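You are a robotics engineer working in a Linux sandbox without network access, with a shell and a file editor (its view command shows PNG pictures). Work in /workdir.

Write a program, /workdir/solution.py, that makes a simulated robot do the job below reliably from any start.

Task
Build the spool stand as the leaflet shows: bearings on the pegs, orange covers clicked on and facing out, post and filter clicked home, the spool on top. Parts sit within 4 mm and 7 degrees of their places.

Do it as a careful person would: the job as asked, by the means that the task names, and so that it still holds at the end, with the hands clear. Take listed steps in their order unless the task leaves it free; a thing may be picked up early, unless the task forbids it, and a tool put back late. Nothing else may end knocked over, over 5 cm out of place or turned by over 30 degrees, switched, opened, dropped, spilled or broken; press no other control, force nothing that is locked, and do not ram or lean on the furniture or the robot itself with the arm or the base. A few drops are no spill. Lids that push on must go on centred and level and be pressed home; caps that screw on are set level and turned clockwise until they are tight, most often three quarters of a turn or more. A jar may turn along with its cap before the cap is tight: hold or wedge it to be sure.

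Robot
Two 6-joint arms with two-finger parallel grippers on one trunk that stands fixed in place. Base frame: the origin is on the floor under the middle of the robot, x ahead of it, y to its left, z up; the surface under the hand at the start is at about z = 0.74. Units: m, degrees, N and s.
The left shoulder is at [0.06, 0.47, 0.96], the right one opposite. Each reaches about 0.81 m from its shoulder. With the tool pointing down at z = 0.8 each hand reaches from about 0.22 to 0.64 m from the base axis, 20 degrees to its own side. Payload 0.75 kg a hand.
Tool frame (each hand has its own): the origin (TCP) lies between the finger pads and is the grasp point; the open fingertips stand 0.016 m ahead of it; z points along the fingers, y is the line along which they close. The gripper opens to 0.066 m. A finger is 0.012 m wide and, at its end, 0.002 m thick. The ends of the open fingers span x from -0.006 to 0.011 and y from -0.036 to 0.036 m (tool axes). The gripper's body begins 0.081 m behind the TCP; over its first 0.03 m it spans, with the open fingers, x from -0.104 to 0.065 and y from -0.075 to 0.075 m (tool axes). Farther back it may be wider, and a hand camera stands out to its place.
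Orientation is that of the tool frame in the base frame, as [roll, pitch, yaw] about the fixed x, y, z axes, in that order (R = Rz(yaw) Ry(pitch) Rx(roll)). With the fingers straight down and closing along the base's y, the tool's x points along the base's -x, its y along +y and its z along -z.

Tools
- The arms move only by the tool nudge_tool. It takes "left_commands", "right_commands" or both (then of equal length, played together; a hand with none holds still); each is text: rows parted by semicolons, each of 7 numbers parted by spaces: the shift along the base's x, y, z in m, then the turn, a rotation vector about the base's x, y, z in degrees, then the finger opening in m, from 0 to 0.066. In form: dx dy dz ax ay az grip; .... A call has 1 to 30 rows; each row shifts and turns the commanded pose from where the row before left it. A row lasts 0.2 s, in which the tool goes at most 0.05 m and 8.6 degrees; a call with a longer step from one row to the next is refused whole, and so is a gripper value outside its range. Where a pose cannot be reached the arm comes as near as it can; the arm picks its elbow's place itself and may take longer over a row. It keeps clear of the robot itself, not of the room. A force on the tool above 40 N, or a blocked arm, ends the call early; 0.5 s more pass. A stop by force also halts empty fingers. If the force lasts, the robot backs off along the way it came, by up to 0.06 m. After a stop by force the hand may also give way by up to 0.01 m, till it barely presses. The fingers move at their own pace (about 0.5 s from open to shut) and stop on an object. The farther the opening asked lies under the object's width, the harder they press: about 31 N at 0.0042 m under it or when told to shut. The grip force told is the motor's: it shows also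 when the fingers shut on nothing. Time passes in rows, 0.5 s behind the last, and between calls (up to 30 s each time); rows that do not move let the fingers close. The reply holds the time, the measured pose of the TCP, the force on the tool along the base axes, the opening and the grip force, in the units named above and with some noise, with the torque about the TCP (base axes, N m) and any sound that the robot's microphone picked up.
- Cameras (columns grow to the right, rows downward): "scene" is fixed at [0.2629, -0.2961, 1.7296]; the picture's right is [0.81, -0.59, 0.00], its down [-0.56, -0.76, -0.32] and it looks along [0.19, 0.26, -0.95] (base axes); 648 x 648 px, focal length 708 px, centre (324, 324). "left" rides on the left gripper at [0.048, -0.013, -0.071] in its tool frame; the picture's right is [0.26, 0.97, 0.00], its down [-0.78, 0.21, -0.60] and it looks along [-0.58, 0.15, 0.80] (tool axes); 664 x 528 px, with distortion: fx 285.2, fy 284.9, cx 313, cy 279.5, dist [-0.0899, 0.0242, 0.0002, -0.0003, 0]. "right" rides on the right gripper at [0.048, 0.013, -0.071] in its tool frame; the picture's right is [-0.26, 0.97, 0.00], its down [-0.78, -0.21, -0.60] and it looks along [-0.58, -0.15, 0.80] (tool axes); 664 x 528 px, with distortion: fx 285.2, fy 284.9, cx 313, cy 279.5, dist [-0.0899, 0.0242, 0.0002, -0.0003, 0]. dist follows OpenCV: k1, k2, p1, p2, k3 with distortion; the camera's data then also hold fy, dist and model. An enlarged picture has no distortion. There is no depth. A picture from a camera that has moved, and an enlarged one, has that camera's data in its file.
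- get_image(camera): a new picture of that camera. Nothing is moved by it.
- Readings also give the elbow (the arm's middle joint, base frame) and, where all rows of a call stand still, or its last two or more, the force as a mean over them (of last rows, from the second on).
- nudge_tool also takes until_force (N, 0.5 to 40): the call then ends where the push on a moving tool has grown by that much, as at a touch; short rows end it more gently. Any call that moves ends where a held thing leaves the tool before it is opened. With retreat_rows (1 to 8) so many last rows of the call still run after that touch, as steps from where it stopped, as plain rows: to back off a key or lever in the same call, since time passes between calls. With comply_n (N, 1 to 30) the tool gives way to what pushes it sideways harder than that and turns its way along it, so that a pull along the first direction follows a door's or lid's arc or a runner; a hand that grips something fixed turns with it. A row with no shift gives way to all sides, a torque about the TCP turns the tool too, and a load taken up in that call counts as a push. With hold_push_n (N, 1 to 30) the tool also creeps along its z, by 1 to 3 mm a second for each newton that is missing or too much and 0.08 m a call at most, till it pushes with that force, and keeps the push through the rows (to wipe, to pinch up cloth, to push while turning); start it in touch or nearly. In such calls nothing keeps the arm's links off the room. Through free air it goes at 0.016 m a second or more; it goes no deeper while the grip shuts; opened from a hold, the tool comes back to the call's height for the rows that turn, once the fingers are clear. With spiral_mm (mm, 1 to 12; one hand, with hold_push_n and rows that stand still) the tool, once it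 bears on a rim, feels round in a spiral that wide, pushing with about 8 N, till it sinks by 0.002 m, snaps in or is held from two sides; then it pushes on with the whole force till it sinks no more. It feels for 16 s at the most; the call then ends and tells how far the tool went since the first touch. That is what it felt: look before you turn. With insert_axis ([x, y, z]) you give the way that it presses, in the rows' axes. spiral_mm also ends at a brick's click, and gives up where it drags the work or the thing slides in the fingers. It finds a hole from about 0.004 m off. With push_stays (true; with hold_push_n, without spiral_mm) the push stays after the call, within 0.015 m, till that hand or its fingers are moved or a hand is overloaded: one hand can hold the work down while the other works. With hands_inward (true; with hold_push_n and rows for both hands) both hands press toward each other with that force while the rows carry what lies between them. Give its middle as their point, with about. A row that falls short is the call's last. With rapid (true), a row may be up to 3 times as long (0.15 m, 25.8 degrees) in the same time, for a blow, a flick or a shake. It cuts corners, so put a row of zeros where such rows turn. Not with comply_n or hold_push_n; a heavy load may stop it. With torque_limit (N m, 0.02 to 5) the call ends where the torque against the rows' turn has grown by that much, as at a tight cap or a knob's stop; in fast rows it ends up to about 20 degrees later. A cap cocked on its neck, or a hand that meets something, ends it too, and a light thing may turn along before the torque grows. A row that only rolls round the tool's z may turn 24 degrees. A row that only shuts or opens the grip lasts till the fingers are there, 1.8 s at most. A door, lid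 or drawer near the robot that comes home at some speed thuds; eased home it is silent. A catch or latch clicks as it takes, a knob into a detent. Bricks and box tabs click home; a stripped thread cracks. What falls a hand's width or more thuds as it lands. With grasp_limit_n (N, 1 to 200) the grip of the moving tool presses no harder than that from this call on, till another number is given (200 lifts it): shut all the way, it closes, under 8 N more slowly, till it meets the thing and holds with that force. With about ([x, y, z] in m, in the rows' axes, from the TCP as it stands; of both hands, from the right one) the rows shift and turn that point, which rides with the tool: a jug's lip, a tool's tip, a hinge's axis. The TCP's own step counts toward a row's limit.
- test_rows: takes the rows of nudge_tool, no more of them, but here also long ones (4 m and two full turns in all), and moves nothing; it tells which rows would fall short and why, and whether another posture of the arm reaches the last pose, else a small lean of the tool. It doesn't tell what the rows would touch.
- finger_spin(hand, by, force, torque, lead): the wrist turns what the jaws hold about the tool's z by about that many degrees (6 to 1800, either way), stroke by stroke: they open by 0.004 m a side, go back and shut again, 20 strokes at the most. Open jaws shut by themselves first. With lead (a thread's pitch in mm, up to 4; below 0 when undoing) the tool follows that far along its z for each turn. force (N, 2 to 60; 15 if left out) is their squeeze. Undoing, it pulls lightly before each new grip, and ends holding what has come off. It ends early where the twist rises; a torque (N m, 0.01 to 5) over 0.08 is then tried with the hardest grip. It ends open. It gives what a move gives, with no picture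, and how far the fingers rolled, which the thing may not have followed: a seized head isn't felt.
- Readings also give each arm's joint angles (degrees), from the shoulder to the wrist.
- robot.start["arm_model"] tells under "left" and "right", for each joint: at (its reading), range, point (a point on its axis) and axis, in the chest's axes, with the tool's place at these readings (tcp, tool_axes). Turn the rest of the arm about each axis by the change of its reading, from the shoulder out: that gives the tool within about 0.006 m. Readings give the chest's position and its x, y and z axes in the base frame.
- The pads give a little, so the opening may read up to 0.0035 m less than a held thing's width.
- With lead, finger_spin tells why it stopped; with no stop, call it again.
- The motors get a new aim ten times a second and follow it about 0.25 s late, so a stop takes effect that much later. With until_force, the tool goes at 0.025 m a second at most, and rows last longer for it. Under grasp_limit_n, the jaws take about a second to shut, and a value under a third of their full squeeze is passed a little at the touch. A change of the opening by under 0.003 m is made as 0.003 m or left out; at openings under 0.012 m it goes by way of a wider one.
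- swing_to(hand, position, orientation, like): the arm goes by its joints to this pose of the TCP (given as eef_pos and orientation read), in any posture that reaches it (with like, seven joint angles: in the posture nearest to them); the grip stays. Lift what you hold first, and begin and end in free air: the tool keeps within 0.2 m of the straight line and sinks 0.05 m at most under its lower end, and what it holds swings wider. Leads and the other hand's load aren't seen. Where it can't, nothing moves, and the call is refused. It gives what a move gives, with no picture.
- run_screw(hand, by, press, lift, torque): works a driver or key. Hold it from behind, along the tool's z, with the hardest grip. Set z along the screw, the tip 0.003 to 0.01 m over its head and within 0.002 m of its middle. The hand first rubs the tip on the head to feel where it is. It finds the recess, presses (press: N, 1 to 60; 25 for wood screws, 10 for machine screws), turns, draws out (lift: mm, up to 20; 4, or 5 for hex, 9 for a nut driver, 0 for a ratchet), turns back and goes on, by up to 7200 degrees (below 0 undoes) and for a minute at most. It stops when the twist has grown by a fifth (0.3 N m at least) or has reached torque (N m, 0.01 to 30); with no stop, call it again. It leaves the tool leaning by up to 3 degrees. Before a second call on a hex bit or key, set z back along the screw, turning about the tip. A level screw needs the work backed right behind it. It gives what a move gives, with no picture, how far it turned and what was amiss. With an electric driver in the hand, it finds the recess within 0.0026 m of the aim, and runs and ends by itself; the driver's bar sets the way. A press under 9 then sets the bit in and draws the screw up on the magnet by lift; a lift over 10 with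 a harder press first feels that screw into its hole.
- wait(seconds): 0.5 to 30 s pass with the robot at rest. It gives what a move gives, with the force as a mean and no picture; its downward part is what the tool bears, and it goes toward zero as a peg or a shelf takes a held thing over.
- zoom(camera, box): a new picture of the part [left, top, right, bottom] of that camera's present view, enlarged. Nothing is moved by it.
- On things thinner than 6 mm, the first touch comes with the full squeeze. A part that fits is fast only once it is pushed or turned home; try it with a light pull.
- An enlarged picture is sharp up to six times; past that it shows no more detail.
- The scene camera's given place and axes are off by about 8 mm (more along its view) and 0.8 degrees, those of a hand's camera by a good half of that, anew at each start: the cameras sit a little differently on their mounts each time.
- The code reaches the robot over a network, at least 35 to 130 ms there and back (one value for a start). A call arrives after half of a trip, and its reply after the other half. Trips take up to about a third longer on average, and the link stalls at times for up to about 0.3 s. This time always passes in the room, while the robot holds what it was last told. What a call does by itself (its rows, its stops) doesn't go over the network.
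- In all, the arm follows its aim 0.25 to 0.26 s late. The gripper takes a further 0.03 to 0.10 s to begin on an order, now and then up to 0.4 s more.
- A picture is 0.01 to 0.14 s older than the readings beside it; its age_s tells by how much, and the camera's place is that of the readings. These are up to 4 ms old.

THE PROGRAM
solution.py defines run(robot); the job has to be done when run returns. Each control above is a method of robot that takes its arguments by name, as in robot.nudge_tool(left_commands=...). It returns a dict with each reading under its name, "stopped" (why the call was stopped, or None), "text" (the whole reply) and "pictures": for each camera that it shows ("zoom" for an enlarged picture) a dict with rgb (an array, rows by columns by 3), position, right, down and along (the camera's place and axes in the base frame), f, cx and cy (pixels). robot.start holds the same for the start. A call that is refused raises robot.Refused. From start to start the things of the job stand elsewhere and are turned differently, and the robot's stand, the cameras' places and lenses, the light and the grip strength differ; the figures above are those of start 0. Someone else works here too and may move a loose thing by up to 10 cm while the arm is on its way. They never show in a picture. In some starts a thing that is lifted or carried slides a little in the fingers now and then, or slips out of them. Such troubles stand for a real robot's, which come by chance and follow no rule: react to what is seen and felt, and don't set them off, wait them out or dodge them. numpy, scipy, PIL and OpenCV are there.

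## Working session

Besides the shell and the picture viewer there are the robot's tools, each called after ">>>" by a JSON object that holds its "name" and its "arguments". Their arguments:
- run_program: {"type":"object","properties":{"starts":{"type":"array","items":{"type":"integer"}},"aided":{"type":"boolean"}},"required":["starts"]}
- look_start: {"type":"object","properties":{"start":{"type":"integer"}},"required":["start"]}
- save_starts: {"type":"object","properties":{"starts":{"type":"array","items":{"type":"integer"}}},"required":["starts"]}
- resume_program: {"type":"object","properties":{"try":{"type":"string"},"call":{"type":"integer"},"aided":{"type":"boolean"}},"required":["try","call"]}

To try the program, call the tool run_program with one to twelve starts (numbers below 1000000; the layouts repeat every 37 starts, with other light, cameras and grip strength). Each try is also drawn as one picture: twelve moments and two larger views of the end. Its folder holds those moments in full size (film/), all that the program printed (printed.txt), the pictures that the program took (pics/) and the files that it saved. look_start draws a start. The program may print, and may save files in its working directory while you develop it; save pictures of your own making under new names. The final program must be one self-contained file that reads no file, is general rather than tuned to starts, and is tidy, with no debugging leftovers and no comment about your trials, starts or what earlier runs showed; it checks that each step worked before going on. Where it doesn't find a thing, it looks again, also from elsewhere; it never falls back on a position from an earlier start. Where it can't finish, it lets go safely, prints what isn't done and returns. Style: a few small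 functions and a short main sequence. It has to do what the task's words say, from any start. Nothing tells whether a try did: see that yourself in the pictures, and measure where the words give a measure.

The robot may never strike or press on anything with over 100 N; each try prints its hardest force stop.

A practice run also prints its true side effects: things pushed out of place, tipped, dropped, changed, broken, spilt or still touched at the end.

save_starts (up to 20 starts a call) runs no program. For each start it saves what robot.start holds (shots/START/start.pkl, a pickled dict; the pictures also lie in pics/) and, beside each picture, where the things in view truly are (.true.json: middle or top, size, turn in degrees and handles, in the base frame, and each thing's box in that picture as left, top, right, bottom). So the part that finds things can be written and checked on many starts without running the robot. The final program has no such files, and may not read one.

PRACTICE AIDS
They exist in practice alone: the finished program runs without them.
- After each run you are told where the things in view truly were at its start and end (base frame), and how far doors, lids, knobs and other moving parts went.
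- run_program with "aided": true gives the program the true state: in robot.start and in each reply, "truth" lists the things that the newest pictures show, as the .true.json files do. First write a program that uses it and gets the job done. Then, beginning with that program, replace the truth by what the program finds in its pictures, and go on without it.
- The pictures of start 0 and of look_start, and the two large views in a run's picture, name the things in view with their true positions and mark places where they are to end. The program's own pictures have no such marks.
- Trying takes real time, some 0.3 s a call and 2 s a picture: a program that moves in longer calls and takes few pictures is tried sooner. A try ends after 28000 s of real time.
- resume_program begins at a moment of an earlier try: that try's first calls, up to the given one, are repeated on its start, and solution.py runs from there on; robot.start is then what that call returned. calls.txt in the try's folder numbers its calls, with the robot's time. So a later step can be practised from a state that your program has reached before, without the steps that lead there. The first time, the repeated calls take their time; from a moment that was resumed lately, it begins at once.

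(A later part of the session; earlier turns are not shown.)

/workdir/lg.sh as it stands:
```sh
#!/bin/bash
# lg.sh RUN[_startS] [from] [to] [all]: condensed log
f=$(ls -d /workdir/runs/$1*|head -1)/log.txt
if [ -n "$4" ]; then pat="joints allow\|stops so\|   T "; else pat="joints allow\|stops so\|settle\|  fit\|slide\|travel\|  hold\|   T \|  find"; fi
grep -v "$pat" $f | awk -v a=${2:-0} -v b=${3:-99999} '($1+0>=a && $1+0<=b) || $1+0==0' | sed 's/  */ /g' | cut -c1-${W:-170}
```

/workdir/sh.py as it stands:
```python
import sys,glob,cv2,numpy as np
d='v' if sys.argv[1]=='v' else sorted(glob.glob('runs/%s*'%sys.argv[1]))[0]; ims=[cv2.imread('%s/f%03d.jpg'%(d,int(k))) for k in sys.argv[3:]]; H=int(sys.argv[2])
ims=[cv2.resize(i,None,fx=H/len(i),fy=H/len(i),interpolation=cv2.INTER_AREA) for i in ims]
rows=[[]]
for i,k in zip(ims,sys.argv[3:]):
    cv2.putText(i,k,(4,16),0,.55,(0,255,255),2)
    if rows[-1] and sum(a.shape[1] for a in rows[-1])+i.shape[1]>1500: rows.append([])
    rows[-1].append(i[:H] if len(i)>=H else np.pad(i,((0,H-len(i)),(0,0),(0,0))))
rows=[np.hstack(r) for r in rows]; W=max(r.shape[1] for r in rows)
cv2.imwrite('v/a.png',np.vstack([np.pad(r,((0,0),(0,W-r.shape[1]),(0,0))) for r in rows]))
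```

View /workdir/v/b.png

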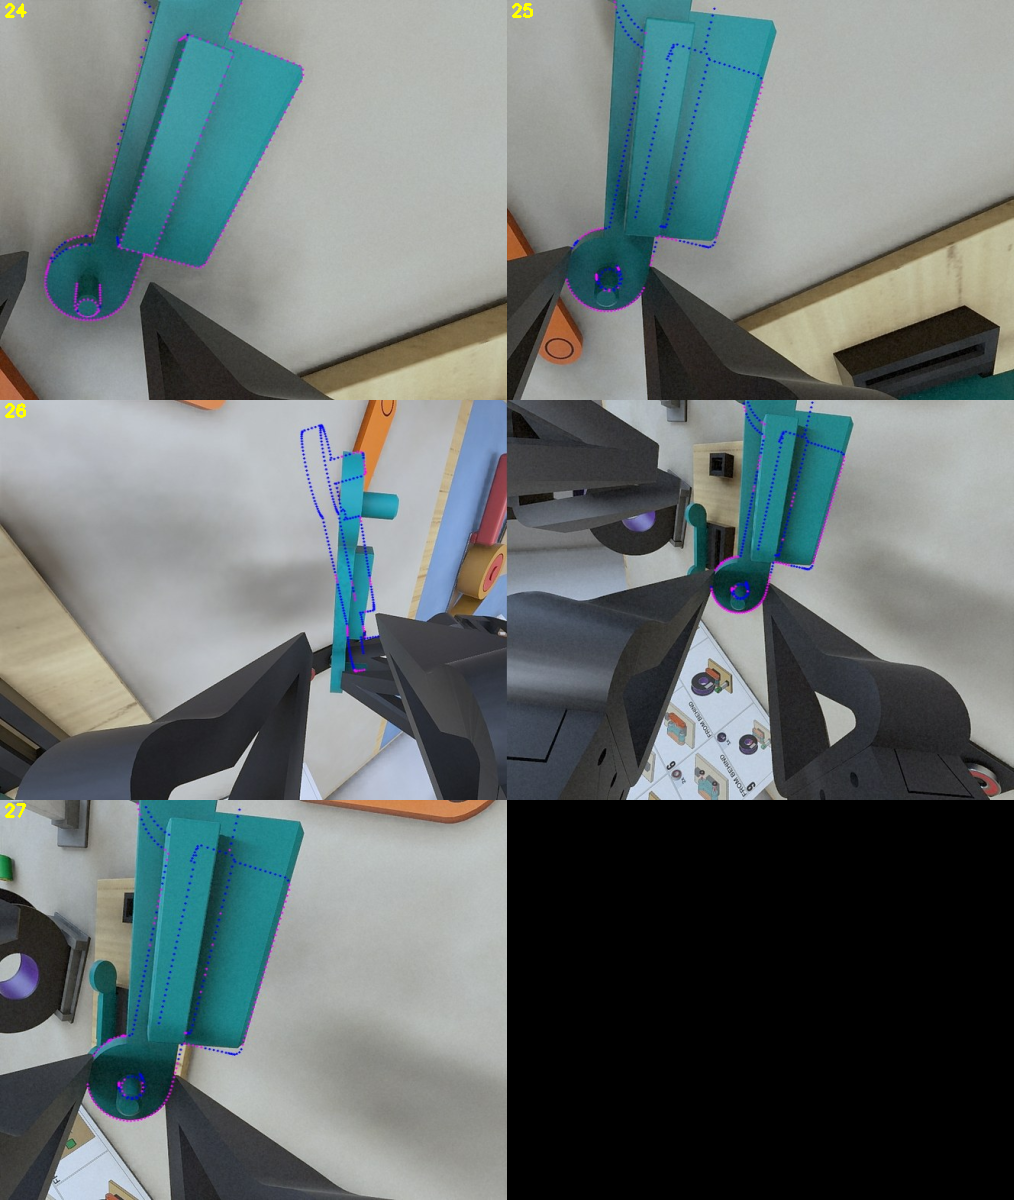

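View /workdir/v/a.png

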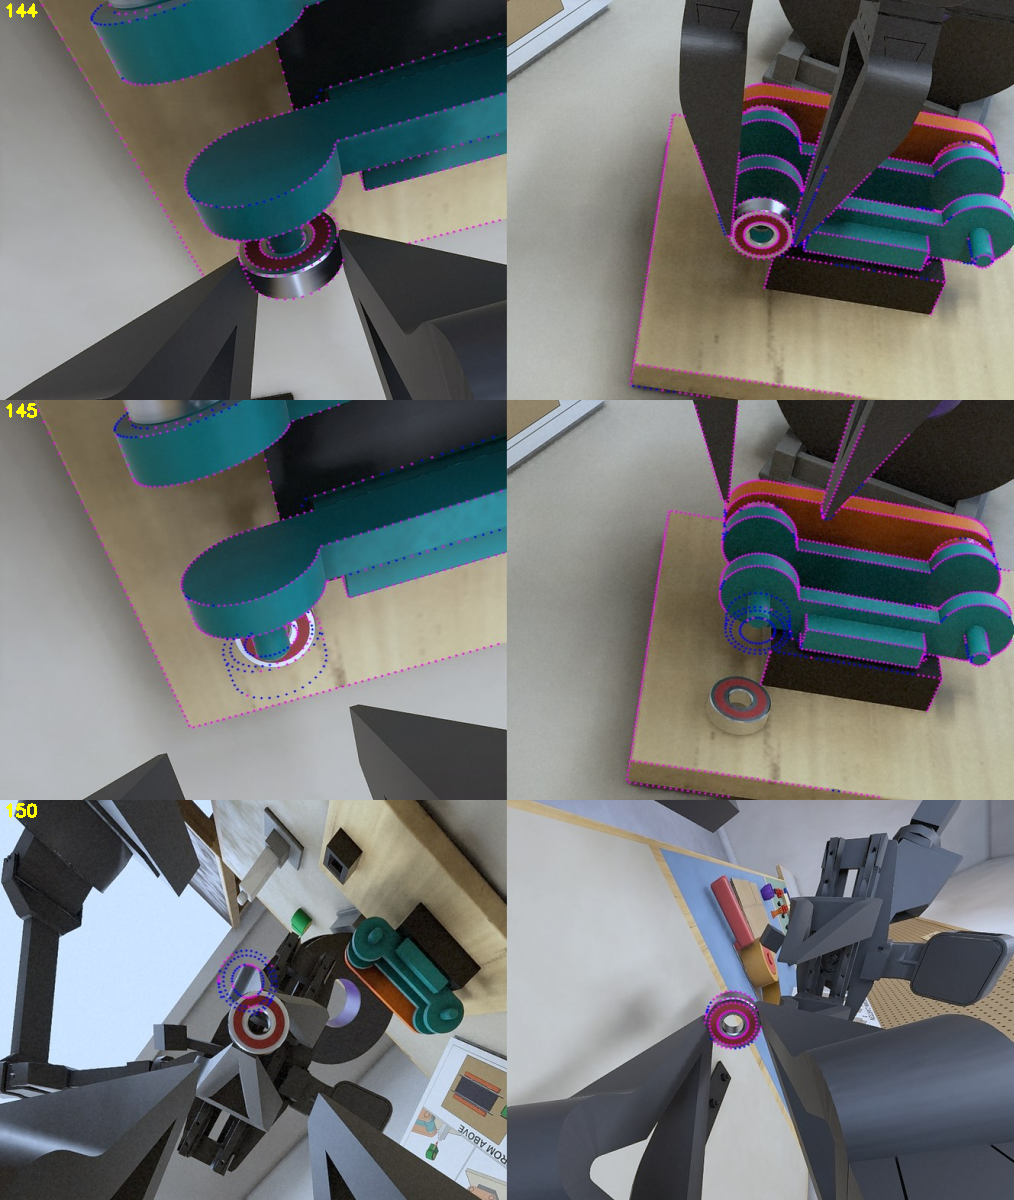

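```bash
cd /workdir && F='travel left \[\(330\|420\|400\|310\|.290\)\|travel right \[ \(330\|420\|400\|310\|290\)'; W=200 ./lg.sh 040_start12 463 640 all | grep -v "$F" | head -75
```

```text
 463 260 slide right [ 438.1 -238. 852.6] miss [-0.2 0.9 1.5 -0.1 -0.1 -0.1] F [ 0.3 0.2 -7.9]
 463 260 DONE 3 bearing
 463 281 route cover 7.2 1 at [-38.6 0. -4. ] z [0. 0. 1.] y [0. 1. 0.] w 28 tw 0 => at [ 8.7 15.1 4.5] z [-1. -0.3 0. ] y [0. 0. 1.] w 9 tw 0
 464 281 travel right [ 261.5 -127.9 816.2] miss [ 0.1 0.3 -1.8 0.1 0.3 -0. ] q [ 59. 23. 108. 1. 49. -58.]
 465 281 fit f085 cov 0.97 cov[ 1.1 -0.2 -0.1 -0. -0.1 0.1] R[ -0.5 0.7 -11.9 -0.7 0.4 0.1]
 466 281 slide right [ 262.4 -128.1 788. ] miss [-1.3 -1.5 0.6 -0.1 0. 0.3] F [1.6 2.2 3.8]
 468 281 settle right True miss [-0.4 -0.3 0.5 0.5 -0.2 -0.1] F [ 0.5 1. -3.3]
 469 282 fit f086 cov 0.97 cov[ 0.7 1.3 -0.1 -0.2 -0.1 -0. ] R[ 0. 0. -0.9 0. -0.1 0. ]
 470 282 slide right [ 263.1 -126.7 765.8] miss [-0.4 0.6 3.1 0.3 -0.2 -0. ] F [ -4.9 -11.6 8.6]
 473 282 settle right False miss [-0.2 0.7 3.1 0.2 -0.4 -0. ] F [ -6. -10.4 19.2]
 474 282 fit f087 cov 0.97 cov[ 0.7 1.1 -0. -0.1 0.1 -0. ]
 477 282 settle right False miss [-0.4 -0.3 3.3 0.3 -0.8 0.2] F [-5.6 -8.8 36.1]
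 478 282 > stopped in row 1 (right hand): the force on the tool passed its limit at 60 N (the readings are from after the stop); the commanded pose is now the measured one
 478 282 TROUBLE the right arm was stopped: stopped in row 1 (right hand): the force on the tool passed its limit at 60 N (the readings are from after the stop); the commanded pose is now the measured
 479 282 grip left 66 65.5 F [-0.1 -0.8 0.5]
 480 282 grip left 66 65.5 F [0.1 0.8 0.4]
 481 282 slide left [ 286.7 402.7 1083. ] miss [ 1.1 -2.4 -1.7 -0. 0.1 0.2] F [-0.2 0. -6.6]
 482 282 grip right 0 27.2 F [3.6 6.2 1. ]
 483 282 grip right 39.2 39.1 F [ 1.3 2.1 -0.5]
 484 282 slide right [ 258.6 -125.9 814.3] miss [-4.5 -1.2 -3.6 -0.6 0.5 0.3] F [ 0.4 -0.1 -7.3]
 487 282 travel left [ 330. 130. 1020.] miss [-2.2 -0.4 0.9 -0.1 -0.3 -0.7] q [53. 13. 80. -3. 84. 52.]
 491 282 travel left [ 400. 320. 1060.] miss [ 0.3 0.6 2.6 -0.2 -0.4 -0.1] q [ 32. -14. 110. -18. 59. 38.]
 493 282 travel left [ 310. 340. 1000.] miss [-0.1 0.1 -0.9 -0.1 0.1 0.1] q [ 28. -15. 118. -1. 75. 29.]
 495 282 travel left [280. 200. 960.] miss [-0.2 -1. -4.7 0.4 0.5 -0.2] q [ 47. 6. 103. 8. 78. 45.]
 497 283 travel left [ 380. 0. 1000.] miss [ 0.1 0.6 5.9 -0.5 -0.3 -0.3] q [59. 46. 29. -9. 99. 57.]
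 499 283 travel left [ 520. 220. 1000.] miss [ 1.7 0.3 -0.3 0.3 -0.3 0.4] q [ 33. 22. 74. -12. 68. 36.]
 501 283 travel left [ 450. 520. 1020.] miss [-0.9 0.6 -2.4 -0.3 -0. 0.1] q [ -9. -5. 107. 4. 59. -10.]
 512 283 travel right [ 280. -200. 960.] miss [-1.4 0.1 -5.6 -0.4 0.3 0.4] q [ 47. 6. 104. 7. 78. 44.]
 514 284 travel right [ 380. 0. 1000.] miss [ 2.2 -0.2 7.4 0.6 -0.3 -0.4] q [ 58. 47. 27. -9. 100. 57.]
 516 284 travel right [ 520. -220. 1000.] miss [ 0.6 -2.1 -2.4 -0.2 0. 0.1] q [ 32. 22. 74. -12. 67. 35.]
 518 284 travel right [ 450. -520. 1020.] miss [-1.1 2.7 0.2 0. -0.1 -0. ] q [ -8. -6. 107. 3. 59. -10.]
 520 332 offsets [ 0.2 -0.3 0.3 -1.7 -1.1 1.2] [ 0.2 0.2 -0.2 -2.9 0.5 1.8]
 520 340 find filter 1 0.32[ 308. -515. 751.] 0.30[ 298. -521. 751.]
 520 350 find filter 6 0.36[ 306. -508. 757.] 0.31[ 298. -505. 772.] 0.30[ 298. -521. 751.] 0.29[ 305. -495. 768.]
 520 350 SURVEY base[ 486. -219. 759.] choc[ 442. -413. 750.] spoo[ 440. -412. 816.] leaf[ 790. -223. 873.] rack[550. 75. 746.] cove[ 279. -166. 744.] bear[545. 49. 756.] bear[537. -3. 756.] hold[ 274
 520 374 route cover 7.4 1 at [-38.6 0. -7. ] z [0. 0. 1.] y [0. 1. 0.] w 28 tw 0 => at [ 8.7 15.1 4.5] z [-1. -0.3 0. ] y [0. 0. 1.] w 9 tw 0
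 521 374 travel right [ 258.9 -128.9 818.1] miss [-1.3 0.9 -0.9 -0.3 0.4 -0.7] q [ 60. 23. 108. 0. 50. -60.]
 522 374 fit f088 cov 0.97 cov[ 0.5 -1.3 -0.1 -0. -0.1 -0.1] R[ -0.9 -0. -10.8 -0.7 0.3 -0. ]
 523 374 slide right [ 259.5 -130.3 790. ] miss [ 2. -0.5 0.8 0. -0.2 0.4] F [0.3 1.6 4.8]
 524 374 settle right True miss [ 0.5 -0.1 0.5 0.2 0.3 0.1] F [ 0.4 0.3 -2.9]
 525 374 fit f089 cov 0.97 cov[ 0.7 2.3 -0.3 -0. -0.2 0.2] R[ 0.1 0.1 -1.7 -0.1 0.1 0. ]
 526 374 slide right [ 260.1 -128.2 767.6] miss [ 1.6 1. 1.6 0.5 -0.2 0. ] F [-1.8 -4. 3.5]
 527 374 settle right True miss [ 0.7 -0.2 0.9 0.2 0.1 -0.1] F [-1.7 -3.6 4.2]
 528 374 fit f090 cov 0.95
 528 374 settle right True miss [ 0.1 -0.7 0.2 0.3 -0. -0.1] F [-1.7 -3.6 4.2]
 529 374 grip right 0 27.0 F [-4.3 -5.1 10. ]
 530 374 slide right [ 256.4 -130. 787.8] miss [-0.8 -1.4 -1.3 -0.2 0.3 0. ] F [ 1.5 -0.1 -8.1]
 531 374 slide right [ 255.6 -131.4 821.5] miss [ 0.6 -0.3 -0.5 -0.2 -0.1 0. ] F [-0.5 0.4 -8.2]
 532 375 fit f091 cov 0.96 cov[-1.1 -0.2 0.8 0.1 -0.9 -0.7]
 532 375 hold right at [-37.7 0.2 -7.8] z [0. 0. 1.] y [-0. 1. -0.] w 28 tw 0
 532 382 route cover 6.4 1 at [-37.7 0.2 -7.8] z [0. 0. 1.] y [-0. 1. -0.] w 28 tw 0 => at [ 8.7 15.1 4.5] z [-1. -0.3 0. ] y [0. 0. 1.] w 9 tw 0
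 534 382 travel right [398.8 8.3 877.4] miss [ 1.2 1. 3.2 0.5 -0.4 0.2] q [45. 35. 86. 56. 38. 81.]
 535 382 travel left [401.6 88. 941.5] miss [-0.7 -1.1 0.3 -0.1 0.3 0.2] q [ 35. 19. 100. 54. 45. 1.]
 537 383 fit f092 cov 0.98 L[ 1. -2.5 2.3 0.1 0.7 -0.3] R[ 1.9 1.6 2.5 -0.2 -0.6 -0.4]
 538 383 slide left [403.1 71.2 921.5] miss [-0.6 0.3 0.5 0.1 0.3 -0.1] F [-9.3 7.4 1.1]
 538 383 settle left True miss [-0.6 0.3 0.5 0.1 0.3 -0.1] F [-9.3 7.4 1.1]
 540 383 fit f093 cov 0.98
 541 383 slide left [403.4 55.4 905.9] miss [-0.5 -0.9 1. -0.3 -0.1 -0.2] F [-7.6 5.1 1. ]
 544 383 settle left True miss [ 0.3 0.7 -0.3 0.3 0.1 0.2] F [ 1.3 -0.3 -0.8]
 546 384 fit f094 cov 0.98 fin 0.87 fin 0.79
 546 384 settle left True miss [ 0.5 0.7 -0.1 0.3 0.3 0.4] F [ 1.3 -0.3 -0.8]
 547 384 grip left 0 8.0 F [ 0.7 -0.1 0.3]
 548 384 grip right 40 40.1 F [-8. -7.2 2.2]
 549 384 slide right [403.1 -20.2 912.8] miss [ 1.1 -0.4 -0.9 -0.2 0.2 -0.2] F [10.8 9.9 -5. ]
 551 385 fit f095 cov 0.94
 551 385 hold left at [ 9. 15.6 4.5] z [-1. -0.3 -0. ] y [-0. -0. 1.] w 9 tw 0
 551 385 route cover 3.5 -1 at [ 9. 15.6 4.5] z [-1. -0.3 -0. ] y [-0. -0. 1.] w 9 tw 0 => at [ 3.6 -22. 4.5] z [0. 1. 0.] y [0. 0. 1.] w 9 tw 0
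 554 385 travel right [401.7 -26.2 930.9] miss [ 2.2 2. 1.4 0.2 -0.8 0.1] q [ 40. 26. 94. 67. 41. -97.]
 556 386 fit f096 cov 0.93 R[-0.8 -0.6 2.6 0.5 -0.3 -0.7] L[ 2.3 0.6 1.4 -0.6 0.2 -0.5]
 557 386 slide right [401.7 -6.4 915.1] miss [-2. 0.2 0.8 0. -0. 0.2] F [-9.3 -8.1 1.7]
 558 386 settle right True miss [ 0. -0.5 0.8 -0.2 -0.1 -0.2] F [ 0.7 1.4 -1.4]
 560 386 fit f097 cov 0.98 R[-0.6 -0.4 1.1 -0.1 0.1 0.1] L[ 0.9 0.4 0.9 0. -0.2 0.2]
 561 386 slide right [401.1 9.8 901.7] miss [ 0.3 -0.5 1. -0. 0. -0.1] F [-9. -9.1 2.6]
 561 386 settle right True miss [ 0.3 -0.5 1. -0. 0. -0.1] F [-9. -9.1 2.6]
 563 387 fit f098 cov 0.94 fin 0.62 fin 0.88
```

```bash
cd /workdir && grep " T " runs/040_start12/log.txt | head -16; F='travel left \[\(330\|420\|400\|310\|.290\)\|travel right \[ \(330\|420\|400\|310\|290\)'; W=200 ./lg.sh 040_start12 565 735 | grep -v "$F" | head -50; grep SURVEY runs/040_start12/log.txt | head -1; ls runs/040_start12/ | grep -v "^f[0-9]\|obs_\|true_" | head -40
```

```text
  20    72    T stand base [ 485. -214.  756.] 138.0 0 [0.74, 0.773]
  20    72    T roller frame [422. 167. 750.] 136.0 0 [0.74, 0.76]
  20    72    T ball bearing [555. 155. 755.] -99.0 0 [0.752, 0.759]
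  20    72    T ball bearing [547. 104. 755.] -99.0 0 [0.752, 0.759]
  20    72    T roller frame [379. -21. 750.] 99.0 0 [0.74, 0.76]
  20    72    T ball bearing [538.  52. 755.] -99.0 0 [0.752, 0.759]
  20    72    T ball bearing [530.   1. 755.] -99.0 0 [0.752, 0.759]
  20    72    T small spool [ 439. -404.  817.] 10.0 90 [0.747, 0.887]
  20    72    T frame cover [ 278. -161.  744.] -63.0 0 [0.74, 0.749]
  20    72    T frame cover [243.  88. 744.] 96.0 0 [0.74, 0.749]
  20    72    T guide post [ 273. -368.  780.] -95.0 0 [0.745, 0.814]
  20    72    T dust filter [ 306. -508.  751.] 134.0 90 [0.74, 0.762]
  20    72    T post holder [ 273. -368.  749.] -95.0 0 [0.74, 0.759]
  20    72    T spool chock [ 439. -404.  750.] -80.0 0 [0.74, 0.76]
  20    72    T red tape gun [414. 449. 769.] 10.0 0 [0.74, 0.798]
  20    72    T brown carton right bottom flap [288. 655. 744.] None None None
 567 387 grip right 0 7.8 F [-0.2 2.9 0. ]
 568 387 grip left 21 20.7 F [-5.4 3.6 -0.5]
 571 388 route cover 0.6 1 at [ 4.4 -22.2 4.5] z [-0. 1. -0.] y [0. 0. 1.] w 9 tw 0 => None
 579 392 MISS [-0.2 -1.6 11.6 -2. -0.5 -0.2] tilt 90 92
 583 394 MISS [-0.1 -0.5 7.9 0.3 0.3 0.3] tilt 93 92
 587 396 MISS [ 0.9 -0.6 5.1 0.2 -0.1 0.3] tilt 93 92
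 591 398 MISS [ 0. -1.4 4.9 3. -0.2 -0. ] tilt 93 90
 595 399 MISS [ 0.1 -0. 5.1 2.2 0. -0.8] tilt 90 88
 602 402 MISS [ 0.5 0.9 5.1 -2.4 -0.1 -1.1] tilt 88 91
 609 404 MISS [-0.3 -0.7 5.1 -0.9 0.2 -0.5] tilt 91 92
 613 405 MISS [-0.1 -0.3 6. -0.7 -0.2 -0.1] tilt 92 92
 617 407 MISS [ 0.2 -1.3 4.9 4. -0.2 -0. ] tilt 93 89
 621 409 MISS [-0.3 -0.4 4.8 1.2 -0.1 -1.3] tilt 89 87
 625 411 MISS [-0.6 -0.2 4.9 0.8 -0.1 -1.4] tilt 88 87
 632 413 MISS [ 0.9 0.6 4.9 -2.3 -0.1 -1.3] tilt 87 90
 639 415 MISS [ 0.6 1.4 6.1 -2.4 0.1 -0.4] tilt 90 92
 642 417 MISS [-0.3 -0.6 5.1 1.3 0.1 -0.3] tilt 91 90
 646 419 MISS [-0.6 -1.6 4.9 2.9 -0.2 -0.8] tilt 90 88
 654 421 MISS [ 0.7 1.9 4.9 -2.8 -0.2 -1. ] tilt 88 91
 662 423 MISS [ 0.4 0.4 4.9 0.1 -0.3 -0.6] tilt 90 90
 669 425 MISS [ 0.6 0.5 6.4 -0.7 -0. -0.4] tilt 90 91
 673 427 MISS [-0.5 0.4 5. 0.1 0. -0.8] tilt 90 90
 677 429 MISS [-0.5 0.3 4.9 0.4 0. -0.8] tilt 90 90
 681 431 MISS [-0.5 0.3 4.9 0.7 -0.1 -0.7] tilt 90 90
 688 433 MISS [ 0.5 0.5 7.2 -0.9 0. -0.5] tilt 89 90
 692 435 MISS [-0.3 0.2 5.1 0.3 0.2 -0.8] tilt 90 89
 696 437 MISS [-0.2 -0. 5. 0.9 0.1 -0.8] tilt 90 89
 700 438 MISS [ 0. -0.4 5. 1.5 -0.1 -0.8] tilt 89 88
 707 440 MISS [ 0.6 0.2 4.9 -1.7 -0.1 -1.1] tilt 88 89
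 714 442 MISS [ 0.5 0.5 5.7 -0.8 -0.3 -0.6] tilt 89 90
 718 443 MISS [-0.3 0.2 5. 1. -0. -0.7] tilt 90 89
 722 445 MISS [ 0. -0.3 4.9 1.7 -0.2 -0.8] tilt 89 88
 726 447 MISS [ 0.6 -0.3 4.8 0.3 -0.2 -1.1] tilt 88 87
 731 447 TROUBLE the cover does not go in < start_in < g
 733 447 grip left 66 65.9 F [-9.1 6.9 2.9]
 734 447 grip left 66 65.9 F [-7.3 7.8 2.9]
  20    72 SURVEY base[ 488. -221.  759.] choc[ 442. -413.  750.] spoo[ 442. -413.  817.] leaf[ 790. -223.  873.] rack[552.  73. 746.] fram[431. 164. 750.] fram[385. -25. 750.] cove[ 282. -165.  744.] bear[566. 151. 756.] bear[557.  99. 756.] bear[548.  47. 755.] bear[537.  -4. 755.] hold[ 274. -373.  750.] post[ 274. -373.  780.] cove[ 279. -163.  759.]
calls.txt
film
film.png
log.txt
moves.txt
pics
printed.txt
solution.py
state_done0_189.pkl
state_done1_270.pkl
state_done2_370.pkl
state_done3_463.pkl
state_held0_141.pkl
state_held1_223.pkl
state_held2_312.pkl
state_held3_403.pkl
state_held4_571.pkl
state_held4_775.pkl
state_in0_185.pkl
state_in1_266.pkl
state_in2_334.pkl
state_in3_431.pkl
state_stop_957.pkl
state_survey_104.pkl
state_survey_20.pkl
state_survey_520.pkl
state_survey_62.pkl
state_survey_775.pkl
sur_0_20.pkl
sur_170_520.pkl
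sur_24_104.pkl
sur_267_775.pkl
sur_8_62.pkl
```

```bash
cd /workdir && F='travel left \[\(330\|420\|400\|310\|.290\)\|travel right \[ \(330\|420\|400\|310\|290\)'; W=200 ./lg.sh 040_start14 976 1075 all | grep -v "$F" | grep -v "slide\|settle" | head -40; W=200 ./lg.sh 040_start14 1588 1610 all | grep -v "$F" | grep -v "slide\|settle\|grip" | head -40
```

```text
 976 345 fit f221 bas 0.95 fra 0.95 fra 0.83 bea 0.41 cov 0.89 bea 0.47 cov 0.94 pos 0.82 fin 0.94 fra[-0.4 0.5 0.5 2.1 0.3 -0.2] fra[ 0.4 0.3 1.4 2.6 -0.2 0.1]
 976 345 MISS [-0.3 0.4 0.8 0.1 0.3 -0.6] tilt 0 0
 976 345 DONE 8 post
 976 346 route filter 4.9 1 at [-11.7 0. 30.2] z [ 0.7 0. -0.7] y [ 0. -1. 0.] w 25 tw 0 => None
 980 346 travel right [ 345.3 -275.4 798. ] miss [-0.6 0.2 0.3 -0.2 -0. 0. ] q [ 16. 35. 105. 35. 75. -149.]
 981 346 fit f222 fil 0.89 fil[-2.2 0.7 -0. -0. -0. 0. ] R[ 0. -0.5 -2.1 0. -0.7 0.1]
 983 346 fit f223 fil 0.88
 985 347 fit f224 fil 0.84
 986 347 grip right 0 22.9 F [0.5 0.1 5.3]
 989 347 fit f225 fil 0.90 fil[ 0.1 -0.1 -0.9 0.3 -0.3 0. ]
 989 347 hold right at [-11.2 -0. 29.5] z [ 0.7 -0. -0.7] y [-0. -1. 0.] w 25 tw 0
 989 347 route filter 2.2 1 at [-11.2 -0. 29.5] z [ 0.7 -0. -0.7] y [-0. -1. 0.] w 25 tw 0 => None
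 991 347 travel right [ 544.7 -240.7 906.4] miss [ 2.6 0. 2. 0.1 -0.3 0. ] q [ 34. 22. 102. -59. 29. -98.]
 992 348 fit f226 bas 0.88 fra 0.64 fra 0.81 bea 0.62 cov 0.85 bea 0.50 cov 0.88 pos 0.58 fil 0.93 fra[-0.2 -0. 1.2 1.7 -0.3 -0.1] fra[ 0.2 0. 1.3 0.7 -0.3 -0. ] fil[-0.6 -0.2 1.7 0.1 7.3 0. ]
 994 348 travel left [554.3 -5. 947.2] miss [ 0.4 -0.1 7.7 -0.1 -0.5 -0. ] q [ 31. 56. 64. 121. 61. 47.]
 996 349 fit f227 bas 0.94 fra 0.81 fra 0.84 bea 0.32 bea 0.30 cov 0.94 bea 0.84 bea 0.74 cov 0.87 pos 0.72 fra[0.1 0.7 1.1 2.2 0. 0.2] fra[ 0.3 0.3 1.6 1.5 -0. -0.3] L[-0. -0.9 0.3 0.4 -0.2 0.2]
 998 351 fit f228 bas 0.97 fra 0.86 bea 0.38 cov 0.94 fil 0.86 fra 0.88 bea 0.67 cov 0.68 pos 0.79 fin 0.70 bas[-0.4 -1.2 -0. 0. -0. -0.1] fra[0.1 0.4 1.2 2.6 0. 0.1] fra[-0. -0.1 1.1 0.5 -0.8 -0.1] f
 998 351 MISS [-2.9 -0.7 21.1 -0.1 7.4 0.1] tilt 7 0
1001 352 fit f229 bas 0.97 fra 0.80 bea 0.39 cov 0.94 pos 0.69 fil 0.64 fra 0.87 bea 0.71 cov 0.67 fin 0.70 fra[-0. 0.3 1.1 2.6 0.1 -0. ] fra[ 0. -0. 1.4 0.3 -0.7 -0.1] fil[-0.4 -0.1 0.2 0.7 8.4 0.1]
1001 353 MISS [ 2.7 -0.4 13. 0.8 -8.2 0.3] tilt 8 0
1009 354 fit f230 bas 0.96 fra 0.84 bea 0.43 cov 0.95 pos 0.64 fil 0.68 fra 0.85 bea 0.71 cov 0.67 fin 0.73 fra[0. 0.4 1.2 2.5 0.1 0.1] fra[ 0. -0.1 1.4 0.2 -0.7 -0.2]
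1009 354 MISS [ 0.2 -0.5 11.5 1.3 -6. 0. ] tilt 6 0
1013 356 fit f231 bas 0.96 fra 0.84 bea 0.41 cov 0.95 pos 0.63 fil 0.66 fra 0.85 bea 0.71 cov 0.69 fin 0.73 fra[0.1 0.3 1.2 2.5 0.1 0. ] fra[ 0. -0.1 1.3 0.2 -0.7 -0.2]
1013 356 MISS [ 0.9 -0.2 11.5 1.5 -5.3 0.6] tilt 6 0
1017 358 fit f232 bas 0.96 fra 0.86 bea 0.43 cov 0.95 pos 0.61 fil 0.65 fra 0.87 bea 0.71 cov 0.67 fin 0.73 fra[0.1 0.4 1.2 2.6 0.1 0.1] fra[-0. -0.1 1.3 0.2 -0.7 -0.2]
1017 358 MISS [ 0.9 0.4 11.5 1.7 -4.8 0.6] tilt 5 0
1024 360 fit f233 bas 0.96 fra 0.88 bea 0.43 cov 0.94 pos 0.67 fil 0.70 fra 0.89 bea 0.69 cov 0.66 fin 0.73 fra[0.2 0.3 1.2 2.5 0. 0.1] fra[-0. -0.1 1.2 0.3 -0.8 -0.2]
1024 360 MISS [-0.1 -0.2 13.3 1.5 -4.3 0.7] tilt 5 0
1028 361 fit f234 bas 0.95 fra 0.88 bea 0.41 cov 0.94 pos 0.66 fil 0.67 fra 0.85 bea 0.71 cov 0.67 fin 0.73 fra[0.2 0.3 1.3 2.5 0. 0.1] fra[-0. -0.2 1.3 0.2 -0.7 -0.3]
1028 361 MISS [ 0.4 0.1 12. 1.3 -4.2 0.9] tilt 5 0
1032 363 fit f235 bas 0.96 fra 0.87 bea 0.41 cov 0.94 pos 0.72 fil 0.68 fra 0.87 bea 0.71 cov 0.67 fin 0.73 fra[0.2 0.3 1.2 2.5 0. 0.2] fra[-0. -0.2 1.3 0.2 -0.7 -0.3]
1032 363 MISS [ 0.8 0.6 11.6 1.3 -4.3 1. ] tilt 5 0
1036 365 fit f236 bas 0.95 fra 0.84 bea 0.47 cov 0.94 pos 0.64 fil 0.68 fra 0.85 bea 0.71 cov 0.69 fin 0.71 fra[0.2 0.4 1.3 2.6 0. 0.1] fra[-0. -0.1 1.4 0.2 -0.7 -0.2]
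1036 365 MISS [ 1.4 0.9 11.3 1.1 -3.9 1.4] tilt 4 0
1044 367 fit f237 bas 0.97 fra 0.86 bea 0.43 cov 0.94 pos 0.57 fil 0.70 fra 0.87 bea 0.71 cov 0.67 fin 0.74 fra[0.2 0.4 1.3 2.6 0. 0.1] fra[-0. -0.1 1.3 0.3 -0.7 -0.2]
1044 367 MISS [ 1.3 -0.3 11.5 1.7 -3.1 1.2] tilt 4 0
1051 369 fit f238 bas 0.96 fra 0.87 bea 0.35 cov 0.95 pos 0.44 fil 0.71 fra 0.87 bea 0.71 cov 0.67 fin 0.74 fra[0.3 0.5 1.3 2.6 0. 0.1] fra[-0.1 -0.1 1.3 0.3 -0.6 -0.2] fil[-0. -0.1 0. 0.8 0. 0. ]
1051 369 MISS [ 0.4 -0.3 12.4 2.6 -1.9 1.4] tilt 3 0
1055 370 fit f239 bas 0.96 fra 0.85 bea 0.40 cov 0.95 pos 0.49 fil 0.59 fra 0.87 bea 0.71 cov 0.63 fin 0.70 fra[0.2 0.4 1.3 2.6 0. 0.1] fra[-0. -0.1 1.2 0.4 -0.7 -0.2] fil[ 0.3 -0.1 0.2 0.6 6. 0.2]
1055 370 MISS [ 4.4 -0.5 10.9 2.4 -7.8 1.6] tilt 8 0
1588 544 SET DOWN right
1590 544 travel left [ 330. 130. 1020.] miss [-2. 1.4 -1.4 0.4 -0. -0.4] q [53. 13. 81. -3. 85. 53.]
1594 544 travel left [ 400. 320. 1060.] miss [ 1. -0.2 0. -0.3 0.3 0.2] q [ 32. -14. 110. -17. 59. 38.]
1596 544 travel left [ 310. 340. 1000.] miss [-0.7 0.3 -1.3 0. -0.4 0. ] q [ 29. -15. 118. -2. 74. 29.]
1607 563 offsets [-0.7 0. -0.1 -0.5 3.3 -1.1] [-0.3 0.2 -0.2 -0. 0.5 -1.5]
1607 566 find rack 1 0.69[459. 152. 746.]
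1607 566 find filter 1 0.32[301. -16. 751.] 0.25[291. -8. 751.]
1607 569 find filter 6 0.37[295. -9. 757.] 0.35[288. 1. 766.] 0.31[294. -8. 772.] 0.26[301. 1. 753.]
1607 569 SURVEY base[ 558. -168. 758.] choc[ 539. -423. 750.] spoo[ 540. -425. 817.] leaf[768. -97. 873.] hold[ 333. -351. 750.] rack[459. 152. 746.]
1607 569 TROUBLE there is no way to pick up a filter < choose < fetch
```

```bash
cd /workdir && python3 sh.py 040_start14 520 228 231
```

```text
(no output)
```

View /workdir/v/a.png

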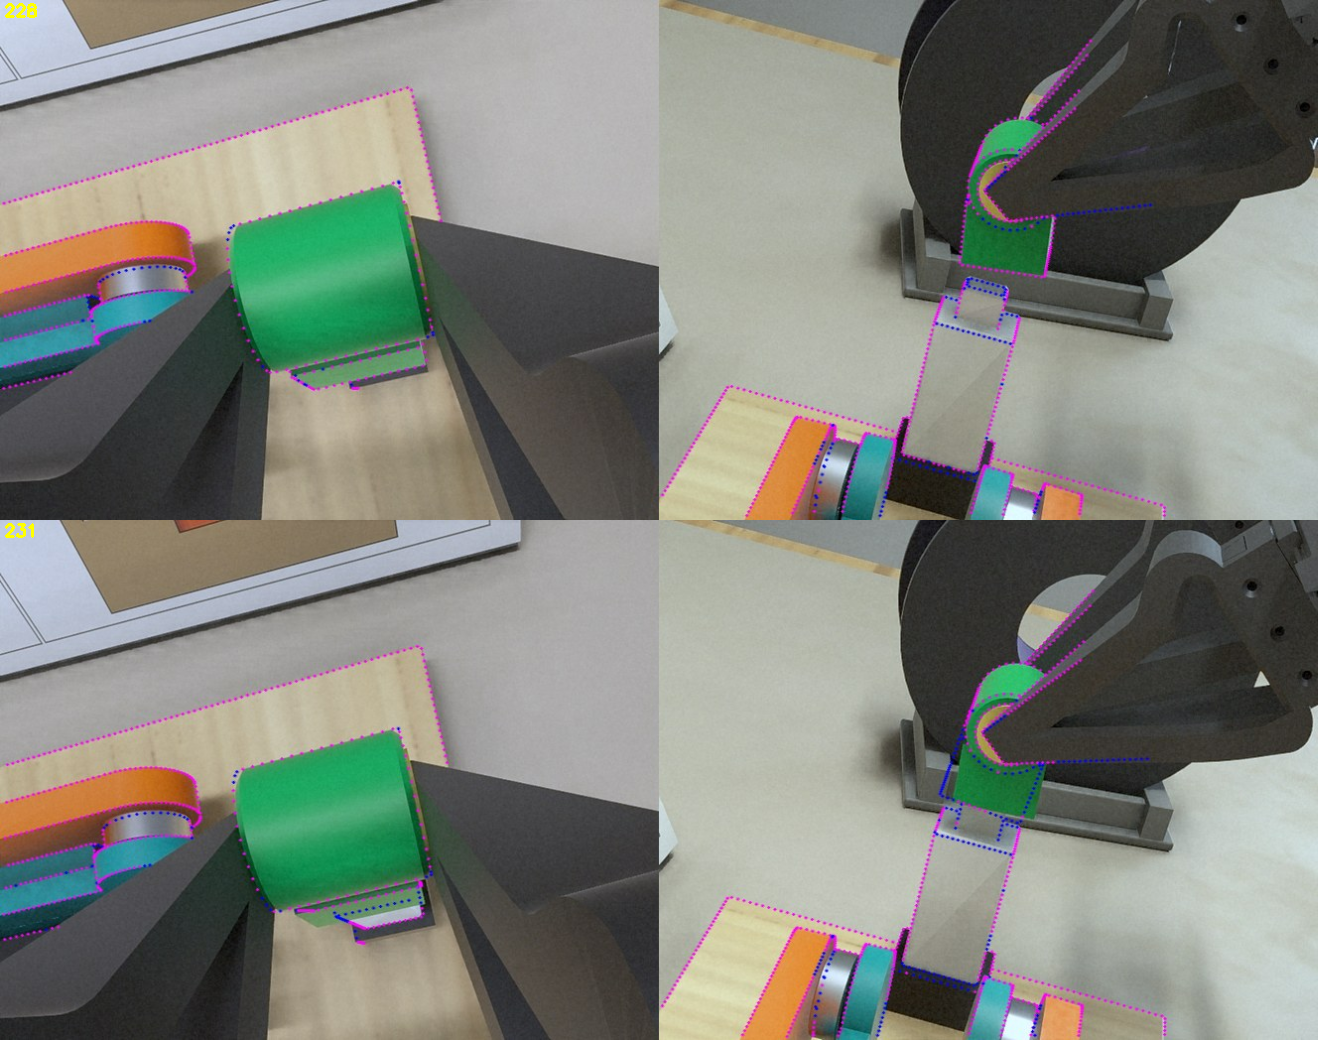

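```bash
cd /workdir && F='travel left \[\(330\|420\|400\|310\|.290\)\|travel right \[ \(330\|420\|400\|310\|290\)'; W=180 ./lg.sh 040_start6 20 62 all | grep -v "$F" | grep -v "grip" | head -24;  W=180 ./lg.sh 040_start16 298 322 all | grep -v "$F" | grep -v "slide\|settle\|grip" | head -24; W=180 ./lg.sh 040_start3 101 116 all | grep -v "$F" | head -16;  W=180 ./lg.sh 040_start3 864 875 all | grep -v "$F" | head -16; grep -h "route frame" runs/035*/log.txt runs/040*/log.txt | sed 's/=>.*//' | grep -o "w [0-9]* tw .*" | sort | uniq -c
```

```text
 20 21 offsets [-1.2 -0.1 -0.3 1.8 -0.2 -2.2] [ 0.9 -0. -0.2 -2.8 -1.7 -2.7]
 20 31 find base 1 0.69[ 514. -273. 759.] 0.24[306. 277. 758.] 0.09[ 758. -419. 758.] 0.08[470. 476. 758.]
 20 34 find spool 1 0.61[ 521. -483. 817.]
 20 39 find leaflet 1 0.50[ 790. -217. 872.]
 20 42 find rack 1 0.71[547. -19. 746.] 0.19[457. 387. 746.] 0.17[329. 374. 746.]
 20 45 find frame 1 0.73[428. -62. 750.] 0.68[306. 153. 750.]
 20 48 find cover 1 0.73[347. -47. 745.] 0.68[ 306. -205. 744.]
 20 49 find filter 1 0.50[ 292. -328. 751.]
 20 57 find bearing 1 0.43[528. 58. 756.] 0.41[553. -44. 756.] 0.41[540. 7. 756.] 0.39[566. -95. 756.]
 20 69 find post in its holder 1 0.43[ 379. -453. 777.] 0.10[440. -61. 777.]
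 20 69 SURVEY base[ 514. -273. 759.] choc[ 521. -483. 750.] spoo[ 521. -483. 817.] leaf[ 790. -217. 872.] rack[547. -19. 746.] fram[428. -62. 750.] fram[306. 153. 750.] cove[347. -
 20 77 route frame 5.8 -1 at [ 0. -20.4 20.5] z [ 0. -0. -1.] y [-1. 0. 0.] w 50 tw 0 => at [3.6 5. 7.6] z [-0. -1. 0.] y [ 0. 0. -1.] w 15 tw 0
 21 77 travel left [300. 161.1 810.7] miss [-0.9 1.2 1.9 0.3 -0.1 -0.2] q [ 52. 22. 110. -0. 48. -1.]
 22 77 fit f003 fra 0.78 fra[-0.4 -1.3 0. 0. -0. -0. ] L[ 0.5 0.8 0.9 0.2 -0.1 -0. ]
 23 77 slide left [299.5 159.8 782.7] miss [ 0.4 -0.7 -0.7 -0.2 0. 0. ] F [ 0.7 -1.3 4.6]
 23 77 settle left True miss [ 0.4 -0.7 -0.7 -0.2 0. 0. ] F [ 0.7 -1.3 4.6]
 24 78 fit f004 fra 0.73
 25 78 slide left [299.5 159.6 760.7] miss [ 1. -0.6 0.7 -0.4 -0.2 -0. ] F [-4. 5.5 4.3]
 26 78 settle left True miss [-0.5 0.5 0.6 -0.1 0.2 0.3] F [-1. 2.1 -2.6]
 27 78 fit f005 fra 0.72
 27 78 settle left True miss [-0.3 0.1 0.6 0.3 0.5 0.2] F [-1. 2.1 -2.6]
 29 78 slide left [298.8 160.4 781.2] miss [ 0.3 -0. -0.2 0.1 0.1 0. ] F [ 0.3 1.2 -8. ]
 30 78 slide left [299.2 160.3 816. ] miss [-0.7 0.7 -1.2 -0. -0.1 -0. ] F [-0.2 -0.3 -8.2]
 31 78 fit f006 fra 0.86
 298 179 DONE 2 bearing
 298 184 route bearing 7.3 1 at [ 9.3 2.5 12. ] z [-0.5 -0.1 -0.9] y [-0.3 1. 0. ] w 22 tw 0 => None
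 299 184 travel right [ 551.8 -141.2 810.9] miss [ 1.1 1.7 3.5 0.2 -0.5 -0. ] q [ 27. 44. 75. 30. 41. 119.]
 300 184 fit f070 bea 0.77 bea[-0.3 -1.9 -0. 0.2 0. -1. ] R[ 1.9 -0.3 -0.8 -1.3 -2. -0.9]
 304 184 fit f071 bea 0.73 bea[-1.6 1.7 0.1 0.2 0.1 -0.4]
 309 184 fit f072 bea 0.77
 315 184 fit f073 bea 0.69 bea[-0.4 -0.2 -1.2 0.1 1.4 0.1]
 315 184 hold right at [ 8.2 2.4 11.4] z [-0.5 -0.1 -0.9] y [-0.3 1. 0. ] w 22 tw 0
 315 200 route bearing 7.8 1 at [ 8.2 2.4 11.4] z [-0.5 -0.1 -0.9] y [-0.3 1. 0. ] w 22 tw 0 => at [ 1.8 -6.6 -14.1] z [-0.1 0.2 1. ] y [-1. -0.3 0. ] w 22 tw 0
 318 200 travel right [398.3 16.2 890.9] miss [-0.3 -0.1 1.1 0.1 -0.1 -0.1] q [ 39. 43. 90. 101. 58. -130.]
 319 200 travel left [408.7 91.7 902.4] miss [ 0.5 1.1 1.9 0.2 -0.2 0.1] q [ 26. 34. 103. 93. 68. -40.]
 321 200 fit f074 bea 0.63 bea[ 0.5 -0.1 -0. -0. 1.6 0. ] L[ 1.6 6.5 -7.4 -1.3 0.4 0.1] R[-2.1 0.4 -9.8 -0. -0. -0. ]
 321 200 TROUBLE the bearing is not where it was < approach < take
 101 97 fit f022 bas 0.82 fra 0.98 fin 0.79 fra[-0.3 -0.3 0.4 0.5 -0.1 0.9]
 101 97 MISS [-0.1 0.2 -0. -0. -0.3 0.1] tilt 90 0
 101 97 DONE 0 frame
 101 102 route frame 9.0 1 at [ 0.4 -16. 20.9] z [-0.3 0. -1. ] y [ 0. -1. 0.] w 36 tw 0 => at [ 0. -30.6 -6.2] z [0. 0.7 0.7] y [1. 0. 0.] w 50 tw 0
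 103 102 travel right [ 620.3 -321.2 809.1] miss [ 1.8 1.2 2.2 0.5 -0.1 0.1] q [ 10. 52. 57. 15. 65. -70.]
 104 103 fit f023 fra 0.89 fra[-2.9 -0.2 0. 0. -0. 0.1] R[-0.1 -1.9 2.1 -0.4 0.2 0.2]
 105 103 slide right [ 619.4 -314.4 782.1] miss [ 0.6 -0.6 0.3 -0.1 -0.1 -0. ] F [3. 0.3 4.2]
 105 103 settle right True miss [ 0.6 -0.6 0.3 -0.1 -0.1 -0. ] F [3. 0.3 4.2]
 106 103 fit f024 fra 0.85
 107 103 slide right [ 620.9 -308.4 760.8] miss [-0.3 -2. 0.8 -0.4 0.1 0.1] F [-16.5 -2.8 4.1]
 110 103 settle right False miss [ 1.1 -0.3 3.3 0. 0.1 -0.2] F [-13.5 -2.5 1.2]
 111 103 fit f025 fra 0.83
 114 103 settle right False miss [-0. -0.5 2.4 -0.1 0.8 -0.1] F [-12.7 -3.4 -1.2]
 115 103 grip right 0 8.8 F [-14.6 -3.5 1.4]
 115 103 TROUBLE the grip on the frame missed < take < pick
 116 103 grip left 66 65.8 F [ 4.8 -1.6 0.6]
 864 452 slide right [ 432.4 -278.7 854.8] miss [-0.7 -0.1 -1.2 0.4 0.1 0.2] F [ 1.4 -0.2 -6.6]
 864 452 DONE 6 bearing
 864 453 route cover 22.1 1 at [-43.1 0. 19.2] z [ 0.7 -0. -0.7] y [0. 1. 0.] w 28 tw -45 => at [ 8.7 -15.1 4.5] z [-1. 0.3 0. ] y [ 0. 0. -1.] w 9 tw 0
 865 453 travel right [ 619.3 -128.9 793.8] miss [ 3. 0.3 6. 0.2 -0.3 -0.2] q [ 27. 51. 72. 48. 20. -62.]
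 866 453 fit f185 cov 0.97 cov[-3.3 -1.5 0. -0. -0.1 -0.7] R[ 0.6 -1. 3.8 -0.2 0.6 0.7]
 867 453 slide right [ 628.6 -115.4 774.1] miss [ 0.6 1.1 1.5 0.1 -0.3 0.3] F [-9.2 -4.8 5.3]
 869 453 settle right True miss [-0.1 0.2 0.3 -0.3 0.1 0.3] F [-5.2 -2.9 1.7]
 870 453 fit f186 cov 0.97
 871 453 slide right [ 638.9 -104.2 758.5] miss [-1.8 -0. -0.6 0.2 0.1 0. ] F [-14.3 -7.5 6.8]
 872 453 settle right True miss [ 0.3 -0.3 0.9 0.3 -0.4 -0.2] F [ 1.1 -0.3 -0.2]
 873 453 fit f187 cov 0.96
 873 453 settle right True miss [ 0.6 0.1 0.6 0.3 -0.4 -0.2] F [ 1.1 -0.3 -0.2]
 874 453 grip right 0 0.0 F [ 2. 0.2 -3.8]
 874 453 TROUBLE the grip on the cover missed < take < pick
 875 453 grip left 66 65.6 F [ 6.8 -3.9 1.9]
     37 w 15 tw 0 
     40 w 28 tw 0 
      1 w 28 tw 15 
      7 w 36 tw 0 
     34 w 50 tw 0 
```

```bash
cd /workdir && W=200 ./lg.sh 040_start6 31 62 all | grep  "fit\|route\|hold\|TROU\|grip" | head -24; python3 sh.py 040_start16 420 74; cp v/a.png v/b.png;  python3 sh.py 040_start6 380 10 11 12
```

```text
 31 78 fit f006 fra 0.86
 31 78 hold left at [ -0. -20.8 21.1] z [ 0. -0. -1.] y [-1. -0. -0.] w 50 tw 0
 31 78 route frame 4.1 -1 at [ -0. -20.8 21.1] z [ 0. -0. -1.] y [-1. -0. -0.] w 50 tw 0 => at [3.6 5. 7.6] z [-0. -1. 0.] y [ 0. 0. -1.] w 15 tw 0
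 36 79 fit f007 fra 0.88 fra[-1.8 0.1 -0.5 -0.5 8.6 -0.3] R[-0.2 1.8 -0.3 1.9 0.4 -0.3] L[ 0.3 0.2 -1.8 0.4 -2.3 -0.4]
 40 80 fit f008 fra 0.56 fra[-0.2 0. -0. -0.6 1.1 -0.2] R[-1.1 -1.3 -1.5 -0.4 -0.2 0.1] L[ 1.7 1.2 1.1 -0.2 0.6 0. ]
 48 80 fit f009 fra 0.12 fin 0.51 fin 0.30 fra[ 1.8 -0. 1.5 0.1 4.6 -0.1] R[-1. -2.3 1.6 0.1 -0.6 0.6] L[-1.2 1.1 2.5 -0.5 0.1 0.6]
 48 80 TROUBLE the frame is not where it was < approach < take
 49 80 grip right 27.3 26.6 F [ 4.3 4. -2.3]
 50 80 grip right 27.3 26.6 F [ 3.3 4.4 -3.5]
 52 80 grip left 0 48.8 F [-6.3 5.1 -2. ]
 54 80 fit f010 fra 0.28 fra[-0.1 -0.1 0. 0.1 1.9 -0.1]
 54 80 TROUBLE the frame sits askew in the left hand < check_hold < g
 59 82 grip left 61.800000000000004 61.8 F [-1.2 1.6 -0.5]
```

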